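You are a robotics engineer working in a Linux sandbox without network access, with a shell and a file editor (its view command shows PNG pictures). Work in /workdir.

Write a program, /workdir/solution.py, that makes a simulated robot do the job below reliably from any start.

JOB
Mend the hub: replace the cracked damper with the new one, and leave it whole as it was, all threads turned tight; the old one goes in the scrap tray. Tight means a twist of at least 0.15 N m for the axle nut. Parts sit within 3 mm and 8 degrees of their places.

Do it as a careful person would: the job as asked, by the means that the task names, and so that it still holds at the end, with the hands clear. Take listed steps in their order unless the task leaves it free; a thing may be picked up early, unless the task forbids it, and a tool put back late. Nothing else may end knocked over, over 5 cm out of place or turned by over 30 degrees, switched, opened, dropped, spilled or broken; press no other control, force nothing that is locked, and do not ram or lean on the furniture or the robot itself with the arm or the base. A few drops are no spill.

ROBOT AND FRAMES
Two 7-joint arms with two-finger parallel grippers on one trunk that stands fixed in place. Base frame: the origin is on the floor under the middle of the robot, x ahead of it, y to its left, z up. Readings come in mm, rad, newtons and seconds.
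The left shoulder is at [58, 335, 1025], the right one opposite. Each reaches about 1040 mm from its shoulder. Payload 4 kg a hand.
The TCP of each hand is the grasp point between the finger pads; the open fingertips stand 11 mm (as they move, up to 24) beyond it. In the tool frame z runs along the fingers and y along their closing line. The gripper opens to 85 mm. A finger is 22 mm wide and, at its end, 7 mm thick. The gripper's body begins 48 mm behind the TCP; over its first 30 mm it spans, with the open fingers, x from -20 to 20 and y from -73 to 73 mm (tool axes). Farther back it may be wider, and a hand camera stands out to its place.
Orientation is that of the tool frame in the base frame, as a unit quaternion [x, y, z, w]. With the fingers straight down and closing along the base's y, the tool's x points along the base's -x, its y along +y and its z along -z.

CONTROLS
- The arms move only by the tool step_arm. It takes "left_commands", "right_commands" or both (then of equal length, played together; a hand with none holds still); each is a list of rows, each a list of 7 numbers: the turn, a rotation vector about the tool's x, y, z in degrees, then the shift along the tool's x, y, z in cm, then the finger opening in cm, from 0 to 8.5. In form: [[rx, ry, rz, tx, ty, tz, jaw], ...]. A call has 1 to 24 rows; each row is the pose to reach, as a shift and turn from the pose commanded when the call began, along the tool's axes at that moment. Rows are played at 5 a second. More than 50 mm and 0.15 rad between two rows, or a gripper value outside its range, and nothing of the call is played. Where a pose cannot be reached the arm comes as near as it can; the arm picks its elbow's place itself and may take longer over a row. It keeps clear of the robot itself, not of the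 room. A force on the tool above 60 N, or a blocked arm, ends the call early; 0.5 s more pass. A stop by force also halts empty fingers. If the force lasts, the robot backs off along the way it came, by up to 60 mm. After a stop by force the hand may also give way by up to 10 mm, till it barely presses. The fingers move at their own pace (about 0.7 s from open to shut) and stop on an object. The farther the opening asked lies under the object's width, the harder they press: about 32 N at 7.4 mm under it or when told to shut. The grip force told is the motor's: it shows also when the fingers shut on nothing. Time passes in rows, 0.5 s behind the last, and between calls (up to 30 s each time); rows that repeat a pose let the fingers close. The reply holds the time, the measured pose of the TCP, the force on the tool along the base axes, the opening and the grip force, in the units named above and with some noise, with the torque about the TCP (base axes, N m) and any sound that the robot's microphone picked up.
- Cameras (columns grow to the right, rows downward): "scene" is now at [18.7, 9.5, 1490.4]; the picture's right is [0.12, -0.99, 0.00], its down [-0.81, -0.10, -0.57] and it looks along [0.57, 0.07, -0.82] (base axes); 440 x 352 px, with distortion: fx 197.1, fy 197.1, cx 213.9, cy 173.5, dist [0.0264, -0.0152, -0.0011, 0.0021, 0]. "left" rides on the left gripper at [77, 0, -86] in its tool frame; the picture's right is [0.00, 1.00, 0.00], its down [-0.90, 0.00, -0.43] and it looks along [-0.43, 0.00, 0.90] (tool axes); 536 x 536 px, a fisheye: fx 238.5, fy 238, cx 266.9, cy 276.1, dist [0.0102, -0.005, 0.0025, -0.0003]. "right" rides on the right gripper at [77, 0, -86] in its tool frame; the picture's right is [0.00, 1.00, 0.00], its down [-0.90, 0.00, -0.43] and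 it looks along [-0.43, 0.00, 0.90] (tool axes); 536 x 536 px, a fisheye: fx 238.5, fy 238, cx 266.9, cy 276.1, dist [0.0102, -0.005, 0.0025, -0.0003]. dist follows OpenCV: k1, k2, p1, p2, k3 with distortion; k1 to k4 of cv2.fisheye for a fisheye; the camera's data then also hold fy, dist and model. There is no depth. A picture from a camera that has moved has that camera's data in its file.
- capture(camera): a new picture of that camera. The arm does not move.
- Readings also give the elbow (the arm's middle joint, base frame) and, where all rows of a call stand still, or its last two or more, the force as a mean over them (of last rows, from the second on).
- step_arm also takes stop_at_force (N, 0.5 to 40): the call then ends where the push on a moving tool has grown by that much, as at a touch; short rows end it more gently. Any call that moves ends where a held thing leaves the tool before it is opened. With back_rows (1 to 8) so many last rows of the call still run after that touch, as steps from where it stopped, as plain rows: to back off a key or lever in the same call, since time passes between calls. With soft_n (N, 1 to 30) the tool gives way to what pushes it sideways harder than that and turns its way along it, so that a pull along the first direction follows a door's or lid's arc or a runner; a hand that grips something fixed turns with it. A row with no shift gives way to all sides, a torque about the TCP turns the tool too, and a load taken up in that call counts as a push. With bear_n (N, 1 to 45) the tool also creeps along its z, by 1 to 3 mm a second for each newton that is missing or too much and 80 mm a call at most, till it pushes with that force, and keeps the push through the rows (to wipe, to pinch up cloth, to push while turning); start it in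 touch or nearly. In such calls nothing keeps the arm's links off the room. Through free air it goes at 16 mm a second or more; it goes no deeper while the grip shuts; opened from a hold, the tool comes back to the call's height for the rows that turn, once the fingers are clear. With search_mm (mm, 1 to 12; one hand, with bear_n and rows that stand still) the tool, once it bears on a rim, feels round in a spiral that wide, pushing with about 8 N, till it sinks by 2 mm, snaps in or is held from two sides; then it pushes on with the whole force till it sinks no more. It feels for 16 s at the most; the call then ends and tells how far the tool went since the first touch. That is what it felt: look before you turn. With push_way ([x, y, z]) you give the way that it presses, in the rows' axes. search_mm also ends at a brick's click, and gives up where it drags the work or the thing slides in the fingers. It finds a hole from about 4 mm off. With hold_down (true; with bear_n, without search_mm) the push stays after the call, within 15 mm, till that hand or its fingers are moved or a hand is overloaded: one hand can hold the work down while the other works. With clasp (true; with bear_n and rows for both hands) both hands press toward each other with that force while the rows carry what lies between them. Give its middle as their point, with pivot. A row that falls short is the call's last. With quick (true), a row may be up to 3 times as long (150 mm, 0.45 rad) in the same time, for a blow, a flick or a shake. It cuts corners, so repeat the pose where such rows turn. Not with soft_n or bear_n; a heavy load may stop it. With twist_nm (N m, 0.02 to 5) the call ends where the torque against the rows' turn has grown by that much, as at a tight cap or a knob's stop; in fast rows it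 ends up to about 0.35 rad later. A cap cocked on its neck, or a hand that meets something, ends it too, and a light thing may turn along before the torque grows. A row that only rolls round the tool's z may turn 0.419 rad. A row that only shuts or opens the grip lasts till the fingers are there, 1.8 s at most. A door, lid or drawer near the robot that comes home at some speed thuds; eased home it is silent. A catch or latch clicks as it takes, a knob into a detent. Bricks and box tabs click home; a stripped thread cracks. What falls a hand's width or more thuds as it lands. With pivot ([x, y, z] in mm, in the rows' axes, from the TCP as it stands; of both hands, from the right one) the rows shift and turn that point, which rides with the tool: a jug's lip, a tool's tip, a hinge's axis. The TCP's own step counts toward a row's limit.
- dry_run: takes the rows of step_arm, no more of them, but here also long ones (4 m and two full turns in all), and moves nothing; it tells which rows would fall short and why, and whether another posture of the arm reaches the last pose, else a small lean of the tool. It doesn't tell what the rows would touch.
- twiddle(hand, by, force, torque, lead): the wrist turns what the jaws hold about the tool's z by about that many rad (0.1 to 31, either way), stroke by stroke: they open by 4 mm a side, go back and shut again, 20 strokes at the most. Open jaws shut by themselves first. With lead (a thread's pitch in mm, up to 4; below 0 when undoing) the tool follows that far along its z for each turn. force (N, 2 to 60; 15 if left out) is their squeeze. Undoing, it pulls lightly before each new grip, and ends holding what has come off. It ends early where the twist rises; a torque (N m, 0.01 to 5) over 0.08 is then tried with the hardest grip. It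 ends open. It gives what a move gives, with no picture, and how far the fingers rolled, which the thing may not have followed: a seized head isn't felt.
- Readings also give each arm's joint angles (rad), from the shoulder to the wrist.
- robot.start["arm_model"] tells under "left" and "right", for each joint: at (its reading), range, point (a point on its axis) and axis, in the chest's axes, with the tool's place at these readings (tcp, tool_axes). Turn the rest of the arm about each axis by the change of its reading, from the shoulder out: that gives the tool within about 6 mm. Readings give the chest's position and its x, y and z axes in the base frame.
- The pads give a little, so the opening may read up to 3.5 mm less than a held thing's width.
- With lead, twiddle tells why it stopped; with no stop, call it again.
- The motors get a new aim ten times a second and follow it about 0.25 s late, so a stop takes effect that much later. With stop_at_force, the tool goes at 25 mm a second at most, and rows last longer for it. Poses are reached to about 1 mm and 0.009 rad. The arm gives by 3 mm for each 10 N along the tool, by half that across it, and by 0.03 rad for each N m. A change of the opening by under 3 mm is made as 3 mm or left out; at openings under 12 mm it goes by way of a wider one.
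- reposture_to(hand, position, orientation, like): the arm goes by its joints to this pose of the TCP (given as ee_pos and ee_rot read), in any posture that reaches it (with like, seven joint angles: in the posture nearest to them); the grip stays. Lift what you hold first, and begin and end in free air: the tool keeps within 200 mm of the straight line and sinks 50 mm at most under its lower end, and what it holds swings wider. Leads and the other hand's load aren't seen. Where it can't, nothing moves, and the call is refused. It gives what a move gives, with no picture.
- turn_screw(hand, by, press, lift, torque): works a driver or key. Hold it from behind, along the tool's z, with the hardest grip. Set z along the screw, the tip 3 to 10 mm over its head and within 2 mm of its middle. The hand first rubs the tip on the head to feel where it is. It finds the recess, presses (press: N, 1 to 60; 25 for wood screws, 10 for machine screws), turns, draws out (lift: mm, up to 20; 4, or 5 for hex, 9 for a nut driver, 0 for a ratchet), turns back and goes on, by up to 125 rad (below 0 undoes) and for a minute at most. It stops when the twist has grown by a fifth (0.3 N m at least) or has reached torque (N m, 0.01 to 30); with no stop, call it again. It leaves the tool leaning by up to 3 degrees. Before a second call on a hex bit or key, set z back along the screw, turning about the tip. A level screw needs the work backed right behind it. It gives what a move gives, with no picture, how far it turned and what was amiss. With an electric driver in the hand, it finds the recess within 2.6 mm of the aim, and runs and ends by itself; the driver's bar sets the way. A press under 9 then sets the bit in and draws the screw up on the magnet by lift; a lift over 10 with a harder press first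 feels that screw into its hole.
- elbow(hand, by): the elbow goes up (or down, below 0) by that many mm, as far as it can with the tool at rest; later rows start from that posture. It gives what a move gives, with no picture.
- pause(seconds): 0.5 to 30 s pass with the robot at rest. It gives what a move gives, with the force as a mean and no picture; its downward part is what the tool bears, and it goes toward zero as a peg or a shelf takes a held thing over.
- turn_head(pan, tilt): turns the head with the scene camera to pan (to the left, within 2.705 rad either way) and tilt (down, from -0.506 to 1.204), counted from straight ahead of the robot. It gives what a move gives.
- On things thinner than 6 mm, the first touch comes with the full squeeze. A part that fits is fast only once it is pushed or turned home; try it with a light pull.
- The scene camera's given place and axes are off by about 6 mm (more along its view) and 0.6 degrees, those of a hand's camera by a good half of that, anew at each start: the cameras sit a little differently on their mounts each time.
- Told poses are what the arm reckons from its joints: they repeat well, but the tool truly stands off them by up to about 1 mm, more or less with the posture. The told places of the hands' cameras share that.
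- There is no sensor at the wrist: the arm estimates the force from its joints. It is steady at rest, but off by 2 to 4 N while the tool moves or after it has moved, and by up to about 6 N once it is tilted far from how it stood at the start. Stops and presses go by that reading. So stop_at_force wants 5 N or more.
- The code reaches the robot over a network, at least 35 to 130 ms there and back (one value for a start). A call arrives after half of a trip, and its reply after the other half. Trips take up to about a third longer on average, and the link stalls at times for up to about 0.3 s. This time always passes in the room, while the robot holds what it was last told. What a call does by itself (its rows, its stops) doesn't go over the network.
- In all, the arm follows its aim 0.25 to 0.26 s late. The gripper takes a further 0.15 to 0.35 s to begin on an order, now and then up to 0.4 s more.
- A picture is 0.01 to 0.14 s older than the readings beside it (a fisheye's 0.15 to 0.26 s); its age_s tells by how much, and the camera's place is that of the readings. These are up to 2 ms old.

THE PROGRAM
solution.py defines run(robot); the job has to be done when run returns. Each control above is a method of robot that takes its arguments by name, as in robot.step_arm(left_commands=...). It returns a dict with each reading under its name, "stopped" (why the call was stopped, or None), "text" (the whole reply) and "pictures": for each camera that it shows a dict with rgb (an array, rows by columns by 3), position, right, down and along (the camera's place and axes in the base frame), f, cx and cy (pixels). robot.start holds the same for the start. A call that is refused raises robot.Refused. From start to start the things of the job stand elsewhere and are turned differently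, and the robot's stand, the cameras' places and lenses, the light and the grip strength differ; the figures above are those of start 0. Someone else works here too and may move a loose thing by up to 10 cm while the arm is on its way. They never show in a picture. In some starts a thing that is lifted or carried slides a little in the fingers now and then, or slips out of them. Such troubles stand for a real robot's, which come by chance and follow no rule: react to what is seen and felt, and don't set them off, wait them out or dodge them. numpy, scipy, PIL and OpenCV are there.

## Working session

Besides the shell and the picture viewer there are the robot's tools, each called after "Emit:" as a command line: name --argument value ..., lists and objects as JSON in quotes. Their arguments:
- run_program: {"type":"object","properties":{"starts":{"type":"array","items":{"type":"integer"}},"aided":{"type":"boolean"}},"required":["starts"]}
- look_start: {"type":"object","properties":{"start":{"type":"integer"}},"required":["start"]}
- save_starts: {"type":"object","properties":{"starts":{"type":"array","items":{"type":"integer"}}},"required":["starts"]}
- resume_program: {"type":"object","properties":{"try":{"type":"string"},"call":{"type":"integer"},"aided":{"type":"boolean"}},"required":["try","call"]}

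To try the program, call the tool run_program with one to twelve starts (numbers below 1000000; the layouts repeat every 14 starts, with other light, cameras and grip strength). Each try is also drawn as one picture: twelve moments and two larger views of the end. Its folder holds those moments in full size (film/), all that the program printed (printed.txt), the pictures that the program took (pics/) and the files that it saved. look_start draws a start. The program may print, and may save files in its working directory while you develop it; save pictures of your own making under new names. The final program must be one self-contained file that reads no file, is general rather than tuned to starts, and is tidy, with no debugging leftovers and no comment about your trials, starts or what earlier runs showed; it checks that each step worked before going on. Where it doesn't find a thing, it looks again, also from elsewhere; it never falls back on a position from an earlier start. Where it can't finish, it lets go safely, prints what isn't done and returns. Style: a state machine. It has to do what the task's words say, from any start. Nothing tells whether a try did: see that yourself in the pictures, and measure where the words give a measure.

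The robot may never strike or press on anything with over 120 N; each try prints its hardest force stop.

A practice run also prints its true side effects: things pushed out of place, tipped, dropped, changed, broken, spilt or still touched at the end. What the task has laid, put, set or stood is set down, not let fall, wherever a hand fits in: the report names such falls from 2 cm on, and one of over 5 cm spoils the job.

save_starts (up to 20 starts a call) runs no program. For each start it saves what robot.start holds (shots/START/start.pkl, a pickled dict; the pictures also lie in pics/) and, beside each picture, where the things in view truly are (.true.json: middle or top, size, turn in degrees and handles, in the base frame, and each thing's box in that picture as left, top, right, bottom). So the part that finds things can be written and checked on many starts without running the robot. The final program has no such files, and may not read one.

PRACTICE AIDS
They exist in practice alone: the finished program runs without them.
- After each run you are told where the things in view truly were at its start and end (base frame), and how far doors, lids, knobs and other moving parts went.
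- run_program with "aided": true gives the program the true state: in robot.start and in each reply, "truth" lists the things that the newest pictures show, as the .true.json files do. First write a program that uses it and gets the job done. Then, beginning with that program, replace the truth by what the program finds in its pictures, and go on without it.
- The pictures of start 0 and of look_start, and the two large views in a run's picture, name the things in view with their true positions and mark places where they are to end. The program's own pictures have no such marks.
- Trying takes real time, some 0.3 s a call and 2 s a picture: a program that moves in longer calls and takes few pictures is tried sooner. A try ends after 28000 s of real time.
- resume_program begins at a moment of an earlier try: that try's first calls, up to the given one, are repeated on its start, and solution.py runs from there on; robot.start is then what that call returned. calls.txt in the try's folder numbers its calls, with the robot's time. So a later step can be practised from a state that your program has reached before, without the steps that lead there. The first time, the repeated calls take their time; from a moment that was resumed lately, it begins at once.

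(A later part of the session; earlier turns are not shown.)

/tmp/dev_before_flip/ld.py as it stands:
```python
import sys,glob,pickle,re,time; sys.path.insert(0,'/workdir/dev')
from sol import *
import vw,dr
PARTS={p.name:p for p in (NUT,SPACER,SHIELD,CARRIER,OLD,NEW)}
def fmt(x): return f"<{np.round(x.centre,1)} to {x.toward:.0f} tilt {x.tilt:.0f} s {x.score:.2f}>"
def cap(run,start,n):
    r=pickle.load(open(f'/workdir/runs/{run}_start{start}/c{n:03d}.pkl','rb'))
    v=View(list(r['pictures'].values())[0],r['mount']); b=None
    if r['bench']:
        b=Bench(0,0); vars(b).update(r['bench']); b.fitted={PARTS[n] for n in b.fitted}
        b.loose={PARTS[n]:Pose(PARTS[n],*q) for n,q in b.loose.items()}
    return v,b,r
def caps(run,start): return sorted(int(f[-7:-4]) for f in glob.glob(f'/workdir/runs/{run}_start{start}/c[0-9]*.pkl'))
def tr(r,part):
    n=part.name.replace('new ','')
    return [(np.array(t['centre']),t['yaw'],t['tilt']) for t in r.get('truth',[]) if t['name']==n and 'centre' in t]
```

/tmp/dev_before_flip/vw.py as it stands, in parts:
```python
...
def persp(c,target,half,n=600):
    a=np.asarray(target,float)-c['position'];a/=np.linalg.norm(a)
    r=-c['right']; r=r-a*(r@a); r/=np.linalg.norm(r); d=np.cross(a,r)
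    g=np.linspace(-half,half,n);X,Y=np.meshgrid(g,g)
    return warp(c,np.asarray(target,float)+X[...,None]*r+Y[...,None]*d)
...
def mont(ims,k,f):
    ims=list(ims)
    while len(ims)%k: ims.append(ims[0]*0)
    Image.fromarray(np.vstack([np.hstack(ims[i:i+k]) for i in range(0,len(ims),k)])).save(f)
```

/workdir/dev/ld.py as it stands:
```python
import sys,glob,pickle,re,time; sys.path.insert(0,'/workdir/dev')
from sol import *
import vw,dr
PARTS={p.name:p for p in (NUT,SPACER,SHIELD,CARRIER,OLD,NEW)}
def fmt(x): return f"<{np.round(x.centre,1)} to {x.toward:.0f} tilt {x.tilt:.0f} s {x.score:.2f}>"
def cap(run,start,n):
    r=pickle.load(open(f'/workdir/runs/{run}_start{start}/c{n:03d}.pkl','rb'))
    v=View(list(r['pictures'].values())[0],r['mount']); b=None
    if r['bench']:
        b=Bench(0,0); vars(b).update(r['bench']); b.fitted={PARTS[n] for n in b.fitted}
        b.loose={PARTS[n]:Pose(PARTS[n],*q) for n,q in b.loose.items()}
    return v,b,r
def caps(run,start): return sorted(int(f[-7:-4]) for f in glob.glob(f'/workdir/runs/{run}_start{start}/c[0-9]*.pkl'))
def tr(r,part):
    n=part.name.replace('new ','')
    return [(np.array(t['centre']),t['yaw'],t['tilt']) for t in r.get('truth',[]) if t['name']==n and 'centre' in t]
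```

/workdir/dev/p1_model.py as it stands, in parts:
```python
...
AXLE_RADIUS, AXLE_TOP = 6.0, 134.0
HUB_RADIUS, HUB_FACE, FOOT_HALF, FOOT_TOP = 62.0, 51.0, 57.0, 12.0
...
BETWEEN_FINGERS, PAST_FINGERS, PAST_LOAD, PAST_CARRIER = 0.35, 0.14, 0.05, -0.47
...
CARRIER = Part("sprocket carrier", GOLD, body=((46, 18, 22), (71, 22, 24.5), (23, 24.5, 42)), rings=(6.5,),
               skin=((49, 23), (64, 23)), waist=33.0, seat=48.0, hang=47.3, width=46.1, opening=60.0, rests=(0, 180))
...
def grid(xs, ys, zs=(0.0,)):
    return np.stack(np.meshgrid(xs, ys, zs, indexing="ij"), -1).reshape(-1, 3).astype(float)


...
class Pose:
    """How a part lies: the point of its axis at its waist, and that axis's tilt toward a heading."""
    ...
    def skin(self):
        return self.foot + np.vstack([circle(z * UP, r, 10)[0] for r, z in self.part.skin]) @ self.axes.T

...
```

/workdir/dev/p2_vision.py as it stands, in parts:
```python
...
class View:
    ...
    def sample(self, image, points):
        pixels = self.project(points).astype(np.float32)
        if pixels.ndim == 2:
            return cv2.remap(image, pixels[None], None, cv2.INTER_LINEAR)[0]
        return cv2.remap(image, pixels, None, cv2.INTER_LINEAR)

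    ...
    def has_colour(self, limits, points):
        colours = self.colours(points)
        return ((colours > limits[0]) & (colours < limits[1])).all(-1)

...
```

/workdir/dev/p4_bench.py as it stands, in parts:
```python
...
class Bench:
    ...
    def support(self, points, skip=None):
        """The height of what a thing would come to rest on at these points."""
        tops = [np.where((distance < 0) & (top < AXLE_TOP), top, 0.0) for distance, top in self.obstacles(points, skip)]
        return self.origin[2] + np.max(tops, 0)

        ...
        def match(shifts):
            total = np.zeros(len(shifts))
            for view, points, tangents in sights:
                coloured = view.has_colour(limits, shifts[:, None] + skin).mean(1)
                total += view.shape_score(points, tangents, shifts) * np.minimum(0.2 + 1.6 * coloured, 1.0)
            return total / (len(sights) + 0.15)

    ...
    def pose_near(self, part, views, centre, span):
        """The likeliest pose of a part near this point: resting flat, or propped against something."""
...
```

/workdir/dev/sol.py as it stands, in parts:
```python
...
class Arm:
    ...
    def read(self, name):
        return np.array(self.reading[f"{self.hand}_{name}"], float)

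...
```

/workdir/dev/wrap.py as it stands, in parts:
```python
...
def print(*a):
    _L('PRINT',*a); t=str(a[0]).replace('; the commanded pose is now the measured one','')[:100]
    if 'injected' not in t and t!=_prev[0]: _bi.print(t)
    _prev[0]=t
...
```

```bash
cd /workdir && grep -n "INJECT" runs/049_start9/log.txt; sed -n '/INJECT/,$p' runs/049_start9/log.txt | grep -v "capture" | cut -c1-250 | head -60
```

```text
363:INJECT axle nut 15.973711593373423 [-0.66540455  0.57064481  0.        ]
INJECT axle nut 15.973711593373423 [-0.66540455  0.57064481  0.        ]
227 step_arm right 642.6 [625.8, -10.8, 937.4] F [-0.2, -0.9, 2.0] Tz -0.04 w 26.4 0.0 j [-0.08, 0.74, 0.07, 1.48, 0.24] el [360.0, -177.0, 1277.0] []
PRINT fit: the held thing left the tool (injected)
== recover axle nut 227
228 step_arm right 643.8 [625.9, -10.8, 937.8] F [-0.6, -0.8, 3.0] Tz -0.05 w 38.4 0.2 j [-0.08, 0.74, 0.07, 1.48, 0.24] el [360.0, -177.0, 1277.0] []
229 step_arm right 644.5 [625.9, -10.8, 937.6] F [-0.6, -0.8, 3.1] Tz -0.05 w 38.4 0.1 j [-0.08, 0.74, 0.07, 1.48, 0.24] el [360.0, -177.0, 1277.0] []
== survey axle nut 229
230 step_arm right 648.0 [626.1, -10.8, 916.6] F [-0.6, -0.3, 0.0] Tz 0.0 w 85.2 0.1 j [-0.39, 0.77, 0.32, 1.44, 1.81] el [383.0, -206.0, 1264.0] []
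232 step_arm right 651.9 [626.0, -11.1, 916.5] F [-1.4, -1.0, 3.0] Tz -0.14 w 85.2 0.1 j [-0.05, 0.78, 0.04, 1.42, 0.13] el [362.0, -174.0, 1273.0] []
234 step_arm right 656.0 [626.2, -10.8, 916.7] F [0.1, -1.2, 3.0] Tz -0.17 w 85.2 0.0 j [0.34, 0.8, -0.28, 1.43, -1.77] el [339.0, -134.0, 1271.0] []
   . find_tray  -> True 0.2s
   . guesses  -> (<axle nut [627.3 -10.6 871.7] to 135 tilt 17 s 0.32>, <axle nut [551.8 -47.1 778. ] to 34 tilt 106 s 0.29>, <axle nut [498.2 -34.3 752. ] to 277 tilt 106 s 0.28>, <axle nut [412.1  78.5 752. ] to 274 tilt 106 s 0.27>, <axle nut [395
236 step_arm right 663.6 [627.1, -11.2, 971.8] F [-0.3, -1.0, 3.4] Tz -0.3 w 85.2 0.0 j [0.37, 0.64, -0.3, 1.6, -1.94] el [340.0, -138.0, 1273.0] []
238 step_arm right 667.6 [627.2, -10.5, 971.6] F [-0.6, -1.0, 2.3] Tz 0.04 w 85.2 0.1 j [0.04, 0.64, -0.03, 1.58, -0.1] el [354.0, -166.0, 1278.0] []
240 step_arm right 671.9 [627.5, -11.0, 972.1] F [-1.3, -1.3, 2.5] Tz -0.2 w 85.2 0.1 j [-0.3, 0.63, 0.24, 1.59, 1.82] el [371.0, -195.0, 1274.0] []
   . second look <axle nut [626.8 -11.1 874.7] to 63 tilt 0 s 0.41>
   . note (<axle nut [626.8 -11.1 874.7] to 63 tilt 0 s 0.41>) -> None 0.0s
== fetch axle nut 241
242 step_arm right 676.2 [627.0, -11.1, 944.5] F [-0.4, 0.2, 1.9] Tz 0.01 w 37.7 0.1 j [-0.02, 0.71, 0.02, 1.5, 0.27] el [358.0, -172.0, 1277.0] []
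   . see_standing (V, axle nut, [626.8 -11.1 867.2], 12.00) -> <axle nut [627.2 -11.4 874.7] to 0 tilt 0 s 0.44> 0.0s
   . note (<axle nut [627.2 -11.4 874.7] to 0 tilt 0 s 0.44>) -> None 0.0s
244 step_arm right 677.5 [626.5, -11.0, 909.3] F [-0.2, -2.7, 2.1] Tz -0.01 w 37.7 0.0 j [-0.03, 0.8, 0.02, 1.4, 0.26] el [361.0, -171.0, 1272.0] []
245 step_arm right 679.4 [627.0, -10.6, 894.2] F [-1.0, -2.2, 1.6] Tz 0.15 w 37.7 0.1 j [-0.03, 0.82, 0.02, 1.36, 0.26] el [364.0, -170.0, 1268.0] []
   . feel_down (894.70) -> 894.20 0.0s
246 step_arm right 680.7 [627.6, -11.5, 894.3] F [0.4, -3.4, 1.8] Tz 0.13 w 18.7 29.8 j [-0.03, 0.82, 0.02, 1.36, 0.26] el [364.0, -170.0, 1268.0] []
247 step_arm right 682.3 [627.7, -11.4, 894.5] F [8.4, 0.9, -15.5] Tz 0.13 w 18.7 30.1 j [-0.03, 0.8, 0.02, 1.39, 0.26] el [366.0, -169.0, 1265.0] []
   . lift (axle nut) -> None 0.0s
== fit axle nut 247
248 step_arm right 684.1 [624.9, -14.7, 901.3] F [0.1, -2.1, 2.1] Tz -0.01 w 18.7 29.8 j [-0.03, 0.77, 0.02, 1.43, 0.26] el [367.0, -168.0, 1263.0] ['stops so far: 1', 'stopped in row 4 (right hand): the arm was blocked; the commanded pose is now the
PRINT fit: stopped in row 4 (right hand): the arm was blocked; the commanded pose is now the measured one
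== recover axle nut 248
249 step_arm right 685.5 [624.5, -14.8, 921.3] F [0.0, -1.8, 2.5] Tz 0.01 w 0.0 24.1 j [-0.03, 0.8, 0.02, 1.42, 0.26] el [358.0, -175.0, 1279.0] ['stops so far: 1', 'stopped in row 3 (right hand): the held thing left the tool; the commanded pose is n
PRINT recover: stopped in row 3 (right hand): the held thing left the tool; the commanded pose is now the measured one
== recover axle nut 249
250 step_arm right 686.8 [624.5, -14.9, 921.5] F [0.5, -1.9, 1.9] Tz -0.11 w 37.9 0.1 j [-0.03, 0.8, 0.02, 1.42, 0.26] el [358.0, -175.0, 1278.0] ['stops so far: 1']
251 step_arm right 687.6 [624.5, -14.9, 921.5] F [0.5, -1.7, 1.9] Tz -0.12 w 37.9 0.0 j [-0.03, 0.8, 0.02, 1.42, 0.26] el [358.0, -175.0, 1278.0] ['stops so far: 1']
== survey axle nut 251
252 step_arm right 691.1 [624.2, -15.1, 916.7] F [-1.5, -2.4, 2.2] Tz -0.09 w 85.2 0.1 j [-0.36, 0.8, 0.29, 1.42, 1.8] el [379.0, -207.0, 1270.0] ['stops so far: 1']
254 step_arm right 694.9 [624.9, -15.0, 916.8] F [-1.0, -0.9, 3.3] Tz -0.02 w 85.2 0.2 j [-0.01, 0.8, 0.01, 1.41, 0.13] el [358.0, -173.0, 1277.0] ['stops so far: 1']
256 step_arm right 699.1 [624.4, -14.2, 916.9] F [-0.6, -2.8, 2.3] Tz -0.1 w 85.2 0.1 j [0.38, 0.82, -0.31, 1.43, -1.78] el [336.0, -131.0, 1272.0] ['stops so far: 1']
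   . find_tray  -> True 0.2s
   . guesses  -> (<axle nut [627.3 -11.6 873.7] to 90 tilt 0 s 0.35>, <axle nut [472.3 -29.9 752. ] to 63 tilt 106 s 0.31>, <axle nut [414.8  78.1 752. ] to 280 tilt 106 s 0.29>, <axle nut [509.5 -35.6 752. ] to 277 tilt 106 s 0.29>, <axle nut [487.7
258 step_arm right 708.1 [627.5, -11.7, 973.0] F [-0.1, -0.2, 1.9] Tz -0.04 w 85.2 0.0 j [0.41, 0.64, -0.32, 1.61, -1.94] el [339.0, -135.0, 1273.0] ['stops so far: 1']
260 step_arm right 712.1 [627.2, -11.5, 973.8] F [-0.4, -1.0, 1.8] Tz -0.1 w 85.2 0.2 j [0.07, 0.63, -0.06, 1.59, -0.1] el [353.0, -164.0, 1278.0] ['stops so far: 1']
262 step_arm right 716.3 [627.5, -11.0, 973.6] F [-1.8, -2.5, 2.9] Tz -0.15 w 85.2 0.1 j [-0.24, 0.63, 0.19, 1.58, 1.83] el [367.0, -190.0, 1276.0] ['stops so far: 1']
   . second look <axle nut [627.8 -11.6 874.7] to 180 tilt 0 s 0.41>
   . note (<axle nut [627.8 -11.6 874.7] to 180 tilt 0 s 0.41>) -> None 0.0s
== fetch axle nut 263
264 step_arm right 720.8 [627.9, -11.1, 944.6] F [-0.1, -0.8, 2.9] Tz 0.0 w 37.9 0.0 j [0.04, 0.71, -0.03, 1.5, 0.29] el [356.0, -166.0, 1275.0] ['stops so far: 1']
   . see_standing (V, axle nut, [627.8 -11.6 867.2], 12.00) -> <axle nut [627.  -10.4 874.7] to 0 tilt 0 s 0.42> 0.0s
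   . note (<axle nut [627.  -10.4 874.7] to 0 tilt 0 s 0.42>) -> None 0.0s
266 step_arm right 722.0 [626.9, -11.4, 909.0] F [-1.9, -1.1, 4.4] Tz 0.05 w 37.9 0.1 j [0.03, 0.8, -0.02, 1.4, 0.29] el [358.0, -165.0, 1272.0] ['stops so far: 1']
267 step_arm right 724.0 [626.3, -11.4, 894.7] F [-1.2, -0.1, 3.1] Tz 0.0 w 37.9 0.1 j [0.03, 0.83, -0.02, 1.36, 0.29] el [359.0, -164.0, 1269.0] ['stops so far: 1']
   . feel_down (894.70) -> 894.70 0.0s
268 step_arm right 725.3 [627.6, -11.6, 895.1] F [-0.3, -1.0, 2.9] Tz -0.09 w 19.2 29.5 j [0.03, 0.82, -0.02, 1.37, 0.29] el [360.0, -164.0, 1268.0] ['stops so far: 1']
269 step_arm right 726.8 [627.7, -11.6, 895.2] F [8.9, 4.0, -14.7] Tz -0.05 w 18.7 29.7 j [0.03, 0.81, -0.02, 1.39, 0.29] el [362.0, -163.0, 1266.0] ['stops so far: 1']
   . lift (axle nut) -> None 0.0s
== fit axle nut 269
270 step_arm right 728.7 [624.9, -14.5, 902.4] F [0.0, -0.9, 1.7] Tz -0.29 w 18.7 29.9 j [0.03, 0.78, -0.02, 1.43, 0.29] el [363.0, -164.0, 1265.0] ['stops so far: 2', 'stopped in row 4 (right hand): the arm was blocked; the commanded pose is now the
PRINT fit: stopped in row 4 (right hand): the arm was blocked; the commanded pose is now the measured one
```

```bash
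cd /workdir && grep -v "step_arm" runs/049_start4/log.txt | sed -E "s/capture.*(\('scrap tray[^)]*\)).*/capture \1/" | grep -v "feel_down\|see_standing\|set_down" | cut -c1-170 | sed -n '/== take_off sprocket/,$p' | head -90
```

```text
== take_off sprocket carrier 67
70 capture ('scrap tray', [455.0, -6.0, 753.0], 45.0, 0)
72 capture ('scrap tray', [455.0, -6.0, 753.0], 45.0, 0)
74 capture ('scrap tray', [455.0, -6.0, 753.0], 45.0, 0)
   . find_tray  -> True 0.2s
   . carrier_spot () -> ([ 563.5 -219.5  739.3], ()) 0.0s
   . lift (sprocket carrier) -> None 0.0s
== park sprocket carrier 79
INJECT sprocket carrier -5.014209875950996 [-0. -0.  0.]
PRINT park: the held thing left the tool (injected)
== recover sprocket carrier 80
== survey sprocket carrier 83
85 capture ('scrap tray', [455.0, -6.0, 753.0], 45.0, 0)
87 capture ('scrap tray', [455.0, -6.0, 753.0], 45.0, 0)
89 capture ('scrap tray', [455.0, -6.0, 753.0], 45.0, 0)
   . find_tray  -> True 0.1s
   . guesses  -> (<sprocket carrier [591.7 -46.1 823.3] to 0 tilt 0 s 0.30>, <sprocket carrier [585.7 -68.6 799.3] to 0 tilt 180 s 0.18>, <sprocket carrier [578.7 -29.1 7
91 capture ('scrap tray', [455.0, -6.0, 753.0], 45.0, 0)
93 capture ('scrap tray', [455.0, -6.0, 753.0], 45.0, 0)
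95 capture ('scrap tray', [455.0, -6.0, 753.0], 45.0, 0)
   . second look <sprocket carrier [592.2 -47.1 817.8] to -90 tilt 0 s 0.33>
   . note (<sprocket carrier [592.2 -47.1 817.8] to -90 tilt 0 s 0.33>) -> None 0.0s
== fetch sprocket carrier 95
98 capture ('scrap tray', [455.0, -6.0, 753.0], 45.0, 0)
   . fit_sprocket  -> ([592.  -48.6 809.3], -0.30, 0.66) 0.1s
   . note (<sprocket carrier [592.  -48.6 817.8] to 45 tilt 0 s 0.66>) -> None 0.0s
   . lift (sprocket carrier) -> None 0.0s
== park sprocket carrier 103
112 capture ('scrap tray', [455.0, -6.0, 753.0], 45.0, 0)
   . fit_sprocket  -> ([ 562.4 -220.6  763.8], -0.30, 0.71) 0.0s
   . note (<sprocket carrier [ 562.4 -220.6  772.3] to 45 tilt 0 s 0.71>) -> None 0.0s
== find_cracked cracked damper 112
115 capture ('scrap tray', [455.0, -6.0, 753.0], 45.0, 0)
== take_off cracked damper 115
   . lift (cracked damper) -> None 0.0s
== scrap cracked damper 120
129 capture ('scrap tray', [455.0, -6.0, 753.0], 45.0, 0)
   . note (<cracked damper [457.6  -4.5 755.3] to 0 tilt 0 s 0.30>) -> None 0.0s
   . tray_floor_shows  -> True 0.0s
== fetch new damper 129
133 capture ('scrap tray', [455.0, -6.0, 753.0], 45.0, 0)
   . note (<new damper [ 499.9 -109.9  751.3] to 0 tilt 0 s 0.46>) -> None 0.0s
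   . lift (new damper) -> None 0.0s
== fit new damper 137
== feel_seat new damper 145
== fetch sprocket carrier 150
154 capture ('scrap tray', [455.0, -6.0, 753.0], 45.0, 0)
   . fit_sprocket  -> ([ 563.1 -220.4  763.8], -0.30, 0.71) 0.0s
   . note (<sprocket carrier [ 563.1 -220.4  772.3] to 45 tilt 0 s 0.71>) -> None 0.0s
   . lift (sprocket carrier) -> None 0.0s
== fit sprocket carrier 159
162 capture ('scrap tray', [455.0, -6.0, 753.0], 45.0, 0)
   . fit_sprocket  -> ([592.  -47.6 913.9], -135.17, 0.56) 0.1s
   . see_carrier_held () -> ([ 0.  -1.3 -0.4], 0.03) 0.2s
INJECT sprocket carrier 30.353942301335792 [-0.77344891 -1.79218998  0.        ]
PRINT fit: the held thing left the tool (injected)
== recover sprocket carrier 163
== survey sprocket carrier 165
167 capture ('scrap tray', [455.0, -6.0, 753.0], 45.0, 0)
169 capture ('scrap tray', [455.0, -6.0, 753.0], 45.0, 0)
171 capture ('scrap tray', [455.0, -6.0, 753.0], 45.0, 0)
   . find_tray  -> True 0.2s
   . guesses  -> () 7.1s
173 capture ('scrap tray', [455.0, -6.0, 753.0], 45.0, 0)
175 capture ('scrap tray', [455.0, -6.0, 753.0], 45.0, 0)
177 capture ('scrap tray', [455.0, -6.0, 753.0], 45.0, 0)
   . find_tray  -> True 0.2s
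   . guesses  -> (<sprocket carrier [565.2 -47.1 818.3] to 10 tilt 119 s 0.16>, <sprocket carrier [568.2 -37.1 829.3] to 7 tilt 119 s 0.16>, <sprocket carrier [575.7 -48.
179 capture ('scrap tray', [444.0, 4.0, 753.0], 53.0, 0)
181 capture [('damper', [625.0, -48.0, 790.0], -45.0, 0), ('damper', [592.0, -14.0, 790.0], -45.0, 0), ('damper', [559.0, -47.0, 790.0], -63.0, 0), ('damper', [592.0, -80
183 capture [('damper', [625.0, -48.0, 790.0], -45.0, 0), ('damper', [592.0, -14.0, 790.0], -45.0, 0), ('damper', [559.0, -47.0, 790.0], -63.0, 0), ('damper', [592.0, -80
   . second look <sprocket carrier [556.7 -47.1 824.3] to -90 tilt 150 s 0.08>
185 capture [('damper', [625.0, -48.0, 790.0], -45.0, 0), ('damper', [592.0, -14.0, 790.0], -45.0, 0), ('damper', [559.0, -47.0, 790.0], -63.0, 0), ('damper', [592.0, -80
187 capture [('damper', [625.0, -48.0, 790.0], -45.0, 0), ('damper', [592.0, -14.0, 790.0], -45.0, 0), ('damper', [559.0, -47.0, 790.0], -63.0, 0), ('damper', [592.0, -80
189 capture [('damper', [625.0, -48.0, 790.0], -45.0, 0), ('damper', [592.0, -14.0, 790.0], -45.0, 0), ('damper', [559.0, -47.0, 790.0], -63.0, 0), ('damper', [592.0, -80
   . second look <sprocket carrier [563.2 -39.6 838.3] to -90 tilt 90 s 0.05>
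191 capture [('damper', [625.0, -48.0, 790.0], -45.0, 0), ('damper', [592.0, -14.0, 790.0], -45.0, 0), ('damper', [559.0, -47.0, 790.0], -63.0, 0), ('damper', [592.0, -80
193 capture [('damper', [625.0, -48.0, 790.0], -45.0, 0), ('damper', [592.0, -14.0, 790.0], -45.0, 0), ('damper', [559.0, -47.0, 790.0], -63.0, 0), ('damper', [592.0, -80
195 capture [('damper', [625.0, -48.0, 790.0], -45.0, 0), ('damper', [592.0, -14.0, 790.0], -45.0, 0), ('damper', [559.0, -47.0, 790.0], -63.0, 0), ('damper', [592.0, -80
   . second look <sprocket carrier [569.7 -47.6 845.3] to -90 tilt 63 s 0.04>
197 capture [('damper', [625.0, -48.0, 790.0], -45.0, 0), ('damper', [592.0, -14.0, 790.0], -45.0, 0), ('damper', [559.0, -47.0, 790.0], -63.0, 0), ('damper', [592.0, -80
199 capture [('damper', [625.0, -48.0, 790.0], -45.0, 0), ('damper', [592.0, -14.0, 790.0], -45.0, 0), ('damper', [559.0, -47.0, 790.0], -63.0, 0), ('damper', [592.0, -80
201 capture [('damper', [625.0, -48.0, 790.0], -45.0, 0), ('damper', [592.0, -14.0, 790.0], -45.0, 0), ('damper', [559.0, -47.0, 790.0], -63.0, 0), ('damper', [592.0, -80
   . find_tray  -> False 0.0s
   . guesses  -> (<sprocket carrier [390.  -41.1 748.3] to 0 tilt 180 s 0.40>, <sprocket carrier [403.4 -40.1 766.3] to 45 tilt 180 s 0.25>) 8.0s
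203 capture [('damper', [625.0, -48.0, 790.0], -45.0, 0), ('damper', [592.0, -14.0, 790.0], -45.0, 0), ('damper', [559.0, -47.0, 790.0], -63.0, 0), ('damper', [592.0, -80
205 capture [('damper', [625.0, -48.0, 790.0], -45.0, 0), ('damper', [592.0, -14.0, 790.0], -45.0, 0), ('damper', [559.0, -47.0, 790.0], -63.0, 0), ('damper', [592.0, -80
207 capture [('damper', [625.0, -48.0, 790.0], -45.0, 0), ('damper', [592.0, -14.0, 790.0], -45.0, 0), ('damper', [559.0, -47.0, 790.0], -63.0, 0), ('damper', [592.0, -80
   . second look <sprocket carrier [391.5 -41.1 748.3] to 0 tilt 180 s 0.39>
   . note (<sprocket carrier [391.5 -41.1 748.3] to 0 tilt 180 s 0.39>) -> None 0.0s
```

View /workdir/runs/049_start4/film.png

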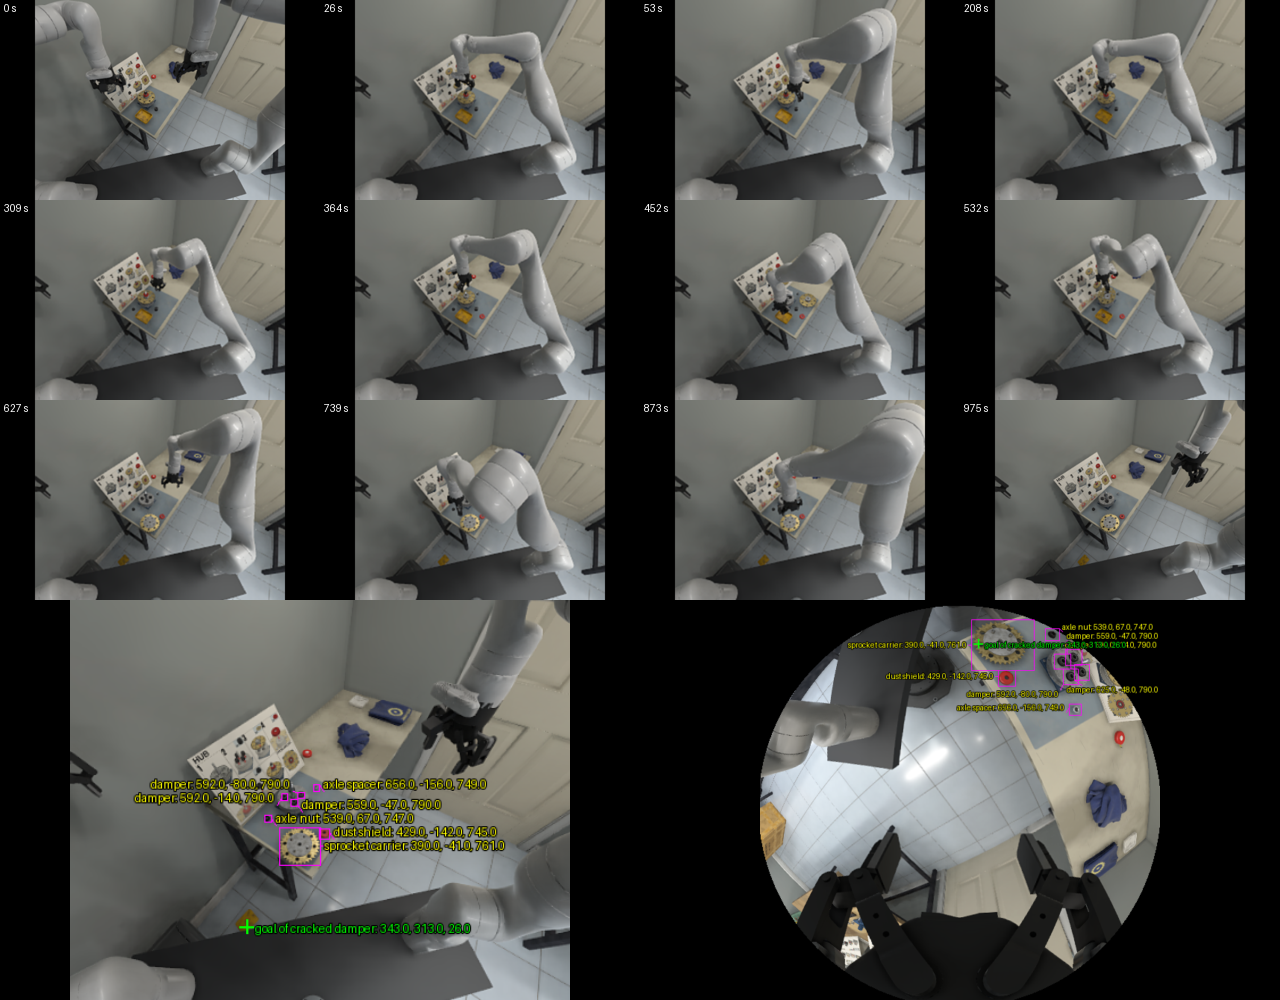

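```bash
cd /workdir && awk '$1>=163 && $1<=183' runs/049_start4/log.txt | sed -E "s/capture.*(\('sprocket[^)]*\)).*/capture \1/" | cut -c1-130; python3 - <<'E'
import sys; sys.path.insert(0,'/workdir/dev')
from ld import *
ims=[]
for n in (167,169,171,173,175,177,179,181):
    v,b,r=cap('049',4,n); ims.append(vw.persp(v.picture,[545,-45,800],130,310))
vw.mont(ims,4,'dev/o.png')
E
```

```text
163 step_arm right 518.4 [591.6, -48.4, 933.4] F [2.0, 1.1, -0.1] Tz -0.03 w 54.4 0.1 j [-0.12, 1.04, 0.08, 1.31, 0.25] el [333.0,
164 step_arm right 519.5 [591.5, -48.3, 933.2] F [1.9, 1.1, -0.2] Tz -0.03 w 64.4 0.0 j [-0.12, 1.04, 0.08, 1.31, 0.25] el [333.0,
165 step_arm right 520.2 [591.5, -48.3, 933.3] F [1.9, 1.1, -0.2] Tz -0.03 w 64.4 0.1 j [-0.12, 1.04, 0.08, 1.31, 0.25] el [333.0,
166 step_arm right 523.8 [591.5, -48.8, 914.7] F [0.7, -0.4, -1.0] Tz 0.14 w 85.1 0.0 j [-0.49, 1.06, 0.38, 1.31, 1.74] el [365.0,
167 capture ('sprocket carrier', [589.0, -69.0, 855.0], -28.0, 63)
168 step_arm right 527.6 [592.6, -48.4, 916.8] F [1.3, -0.7, 2.8] Tz 0.05 w 85.5 0.1 j [-0.09, 1.06, 0.07, 1.28, 0.18] el [335.0, 
169 capture ('sprocket carrier', [575.0, -62.0, 856.0], -73.0, 63)
170 step_arm right 532.1 [591.2, -48.0, 914.5] F [-0.1, 0.4, 0.0] Tz 0.14 w 85.1 0.1 j [0.38, 1.09, -0.29, 1.29, -1.69] el [306.0,
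171 capture ('sprocket carrier', [568.0, -52.0, 854.0], -96.0, 62)
172 step_arm right 540.6 [591.5, -46.9, 973.8] F [-0.5, 1.1, -0.1] Tz 0.14 w 85.1 0.1 j [0.44, 0.96, -0.31, 1.45, -1.92] el [296.0
173 capture ('sprocket carrier', [568.0, -52.0, 854.0], -96.0, 62)
174 step_arm right 544.6 [591.7, -47.0, 972.7] F [1.0, -0.1, -0.8] Tz 0.07 w 85.1 0.0 j [0.04, 0.96, -0.03, 1.42, -0.16] el [317.0
175 capture ('sprocket carrier', [568.0, -52.0, 854.0], -96.0, 62)
176 step_arm right 548.9 [592.0, -46.7, 972.5] F [0.0, 0.2, -1.0] Tz 0.03 w 85.1 0.1 j [-0.41, 0.93, 0.3, 1.45, 1.74] el [348.0, -
177 capture ('sprocket carrier', [568.0, -52.0, 854.0], -96.0, 62)
178 step_arm right 560.0 [564.9, -46.9, 917.9] F [0.8, -0.2, 0.7] Tz -0.18 w 85.1 0.1 j [-0.46, 1.17, 0.34, 1.25, 1.86] el [346.0,
179 capture ('sprocket carrier', [512.0, -46.0, 821.0], -90.0, 91)
180 step_arm right 564.0 [565.6, -46.8, 918.0] F [0.0, -0.4, -0.2] Tz -0.12 w 85.1 0.0 j [0.01, 1.18, -0.01, 1.22, 0.23] el [311.0
181 capture ('sprocket carrier', [390.0, -41.0, 761.0], -85.0, 180)
182 step_arm right 568.5 [564.7, -46.8, 917.8] F [1.0, -1.7, -1.7] Tz 0.07 w 85.1 0.2 j [0.51, 1.2, -0.36, 1.26, -1.69] el [278.0,
183 capture ('sprocket carrier', [390.0, -41.0, 761.0], -85.0, 180)
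```

View /workdir/dev/o.png

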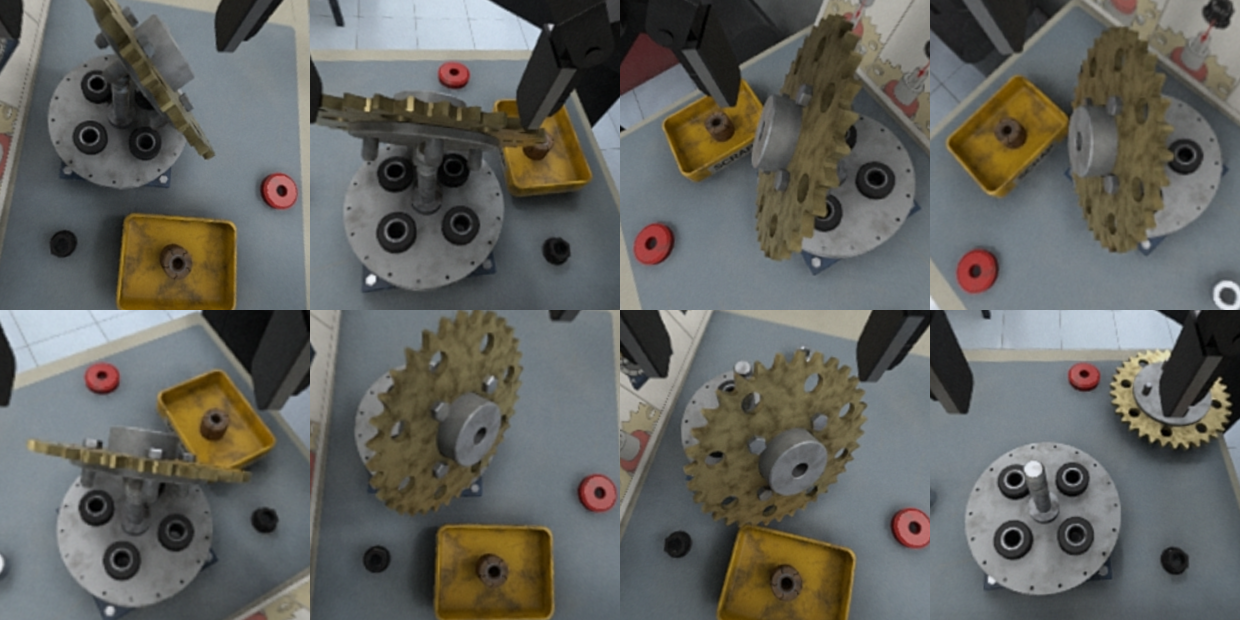

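```bash
cd /workdir && python3 - <<'E'
import glob,re,numpy as np
rises={}
for f in glob.glob('runs/04[3-8]_*/log.txt'):
    L=open(f).read().split('\n'); zs=[]
    for l in L:
        m=re.match(r'\d+ (step_arm|twiddle) \w+ [\d.]+ \[([^\]]*)\]',l)
        if m: zs.append(float(m.group(2).split(',')[2]))
        m=re.match(r'\s+\. lift \(([^)]*)\)',l)
        if m: rises.setdefault(m.group(1),[]).append(zs[-1]-zs[-2])
for k,v in rises.items(): print(k,len(v),np.round(np.sort(v)[:4],1))
E
cat > dev/t17.py <<'E'
import sys; sys.path.insert(0,'/workdir/dev')
from ld import *
vs=[cap('049',4,n) for n in (173,175,177)]; b=vs[0][1]; views=[v for v,_,_ in vs]
for v in views: v.clear=PAST_FINGERS if hasattr(v,'clear') else None
print(tr(vs[0][2],CARRIER),[p.name for p in b.fitted])
part=CARRIER
across=np.arange(-80.,81.,4.)
air=b.origin+grid(across,across,np.arange(HUB_FACE,AXLE_TOP+20.,6.))
over=air[:,2]-b.support(air,skip=part)
air=air[(over>2)&(over<part.radius+5)][::3]
t=time.time()
for tilt in (60,):
  for toward in range(0,360,45):
    skins=air[:,None]+Pose(part,np.zeros(3),toward,tilt).skin()
    tot=sum((v.has_colour(part.colour+b.white,skins)).mean(1) for v in views)/3
    tot2=sum((v.has_colour(part.colour+b.white,skins)*v.sample(v.texture,skins)).mean(1) for v in views)/3
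    h=air[tot.argmax()]
    print(toward,tilt,np.round(h),round(tot.max(),2),np.round(air[tot2.argmax()]),round(tot2.max(),2),fmt(b.pose_near(part,views,air[tot2.argmax()],6.)),round(time.time()-t,1))
for c in ([557,-53,859],[560,-50,852]):
    print(fmt(b.pose_near(part,views,np.array(c,float),6.)))
E
timeout 300 python3 dev/t17.py; sed -n 1,200p dev/p2_vision.py | sed -n 1,110p
```

```text
axle nut 37 [19.5 19.6 19.6 19.6]
axle spacer 39 [18.5 18.7 19.  19.4]
dust shield 52 [18.6 19.1 19.3 19.4]
sprocket carrier 50 [11.3 12.  12.6 12.7]
cracked damper 15 [18.7 18.8 19.  19. ]
new damper 15 [19.2 19.3 19.4 19.4]
[(array([568., -52., 854.]), -96.0, 62)] ['new damper']
0 60 [588. -43. 820.] 0.53 [592. -47. 844.] 0.13 <[586.2 -54.1 844.8] to -3 tilt 117 s 0.13> 0.8
45 60 [600. -27. 808.] 0.47 [616. -83. 814.] 0.12 <[612.2 -79.1 823.3] to 0 tilt 0 s 0.09> 1.6
90 60 [596. -63. 796.] 0.43 [596. -63. 796.] 0.12 <[602.2 -57.6 823.3] to 0 tilt 0 s 0.09> 2.3
135 60 [564. -63. 796.] 0.43 [572. -47. 820.] 0.11 <[567.2 -42.6 819.3] to 7 tilt 119 s 0.17> 3.1
180 60 [556. -59. 832.] 0.6 [556. -59. 832.] 0.17 <[560.2 -58.1 841.3] to 180 tilt 66 s 0.18> 4.0
225 60 [568. -59. 820.] 0.48 [572. -71. 862.] 0.13 <[580.7 -63.6 854.8] to 14 tilt 119 s 0.15> 4.8
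270 60 [536. -47. 832.] 0.38 [544. -59. 838.] 0.11 <[553.2 -54.1 844.3] to -173 tilt 67 s 0.17> 5.7
315 60 [564. -55. 826.] 0.42 [608. -95. 808.] 0.11 <[610.2 -89.1 823.3] to 0 tilt 0 s 0.07> 6.5
<[559. -53. 857.] to -170 tilt 61 s 0.29>
<[559.  -53.  857.5] to -170 tilt 61 s 0.29>
# ---------------------------------------------------------------- pictures

class View:
    """A picture with its camera's model. `mount` corrects the camera's told place and axes."""

    def __init__(self, picture, mount=np.zeros(6), clear=PAST_FINGERS):
        self.picture = picture
        self.clear = clear
        self.told = np.column_stack([picture["right"], picture["down"], picture["along"]])
        self.remount(mount)
        rgb = picture["rgb"].astype(np.float32)
        red, green, blue = np.moveaxis(np.log(rgb + 8), -1, 0)
        self.tints = np.dstack([green, red - green, green - blue])
        soft = cv2.GaussianBlur(rgb, (0, 0), 0.7)
        self.slope_x = cv2.Sobel(soft, -1, 1, 0, scale=1 / 8)
        self.slope_y = cv2.Sobel(soft, -1, 0, 1, scale=1 / 8)
        self.slope = np.sqrt((self.slope_x ** 2 + self.slope_y ** 2).mean(-1))
        self.texture = cv2.GaussianBlur(self.slope / (self.slope + 12.0), (0, 0), 2.0)

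    def remount(self, mount):
        self.eye = np.asarray(self.picture["position"]) + self.told @ mount[:3]
        self.axes = self.told @ Rotation.from_rotvec(mount[3:]).as_matrix()

    def project(self, points):
        c, d = self.picture, self.picture["dist"]
        x, y, z = np.moveaxis((points - self.eye) @ self.axes, -1, 0)
        if c["model"] == "fisheye":
            r = np.hypot(x, y) + 1e-9
            theta = np.arctan2(r, z)
            q = theta * theta
            k = theta * (1 + q * (d[0] + q * (d[1] + q * (d[2] + q * d[3])))) / r
            x, y = k * x, k * y
        else:
            x, y = x / np.maximum(z, 1), y / np.maximum(z, 1)
            q = np.minimum(x * x + y * y, 2.5)
            k = 1 + q * (d[0] + q * (d[1] + q * d[4]))
            x, y = (x * k + 2 * d[2] * x * y + d[3] * (q + 2 * x * x),
                    y * k + d[2] * (q + 2 * y * y) + 2 * d[3] * x * y)
        return np.stack([c["cx"] + c["f"] * x, c["cy"] + c["fy"] * y], -1)

    def sample(self, image, points):
        pixels = self.project(points).astype(np.float32)
        if pixels.ndim == 2:
            return cv2.remap(image, pixels[None], None, cv2.INTER_LINEAR)[0]
        return cv2.remap(image, pixels, None, cv2.INTER_LINEAR)

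    def colours(self, points):
        """Brightness, redness and yellowness at these points, as logarithms."""
        return self.sample(self.tints, points)

    def has_colour(self, limits, points):
        colours = self.colours(points)
        return ((colours > limits[0]) & (colours < limits[1])).all(-1)

    def sharpness(self, points):
        return self.sample(self.slope, points)

    def covers(self, points):
        """Which points lie in a hand camera's field, clear of the hand and its load."""
        local = (points - self.eye) @ self.axes
        ahead = local[..., 2]
        return (ahead > 0.5 * np.linalg.norm(local, axis=-1)) & (local[..., 1] < self.clear * ahead)

    def edge_strength(self, points, tangents, shifts):
        """For each shift and each point of an outline, how well an edge follows it there (0 to 1)."""
        along = self.project(points + 0.2 * tangents) - self.project(points)
        along = (along / (np.linalg.norm(along, axis=1, keepdims=True) + 1e-9)).astype(np.float32)
        pixels = self.project(shifts[:, None] + points).astype(np.float32)
        across = (cv2.remap(self.slope_x, pixels, None, cv2.INTER_LINEAR) * along[:, 1:]
                  - cv2.remap(self.slope_y, pixels, None, cv2.INTER_LINEAR) * along[:, :1])
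        strength = np.sqrt((across * across).mean(-1))
        return strength / (strength + 12.0)

    def edge_score(self, points, tangents, shifts):
        return self.edge_strength(points, tangents, shifts).mean(1)

    def shape_score(self, points, tangents, shifts):
        """A stricter score: lines that fall together count once, and gaps in the outline weigh heavily."""
        pixels = self.project(points)
        weights = 1 / np.exp(-((pixels[:, None] - pixels) ** 2).sum(-1) / 8.0).sum(1)
        return np.exp(np.log(self.edge_strength(points, tangents, shifts) + 0.03) @ (weights / weights.sum())) - 0.03


def best_shift(score, span, steps=(1.0, 0.2)):
    """The shift within +-span that scores best, and its score."""
    shift, span = np.zeros(3), np.array(span, float)
    for step in steps:
        counts = np.ceil(span / step)
        shifts = shift + grid(*(np.arange(-n, n + 1) * step for n in counts))
        scores = score(shifts)
        shift, span = shifts[scores.argmax()], np.minimum(span, step)
    return shift, float(scores.max())


def hub_candidates(views):
    """Places where the pictures show a golden disc with a red cap, the best first."""
    step = 5
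    xs, ys = np.arange(100, 950, step), np.arange(-1000, 1000, step)
    plane = grid(xs, ys, [BENCH_GUESS + PLATE_TOP]).reshape(len(xs), len(ys), 3)
    reach = np.hypot(*np.meshgrid(*[np.arange(-20, 21) * step] * 2))

    def mean_over(image, inner, outer):
        mask = ((reach >= inner) & (reach < outer)).astype(np.float32)
        return cv2.filter2D(image.astype(np.float32), -1, mask / mask.sum())

    total = 0.0
    for view in views:
        _, red, yellow = np.moveaxis(view.colours(plane), -1, 0)
        gold = np.clip((yellow - 0.15) / 0.15, 0, 1) * np.clip((0.8 - yellow) / 0.2, 0, 1) * (red < 0.35)
        _, red, yellow = np.moveaxis(view.colours(plane + 25 * UP), -1, 0)
```

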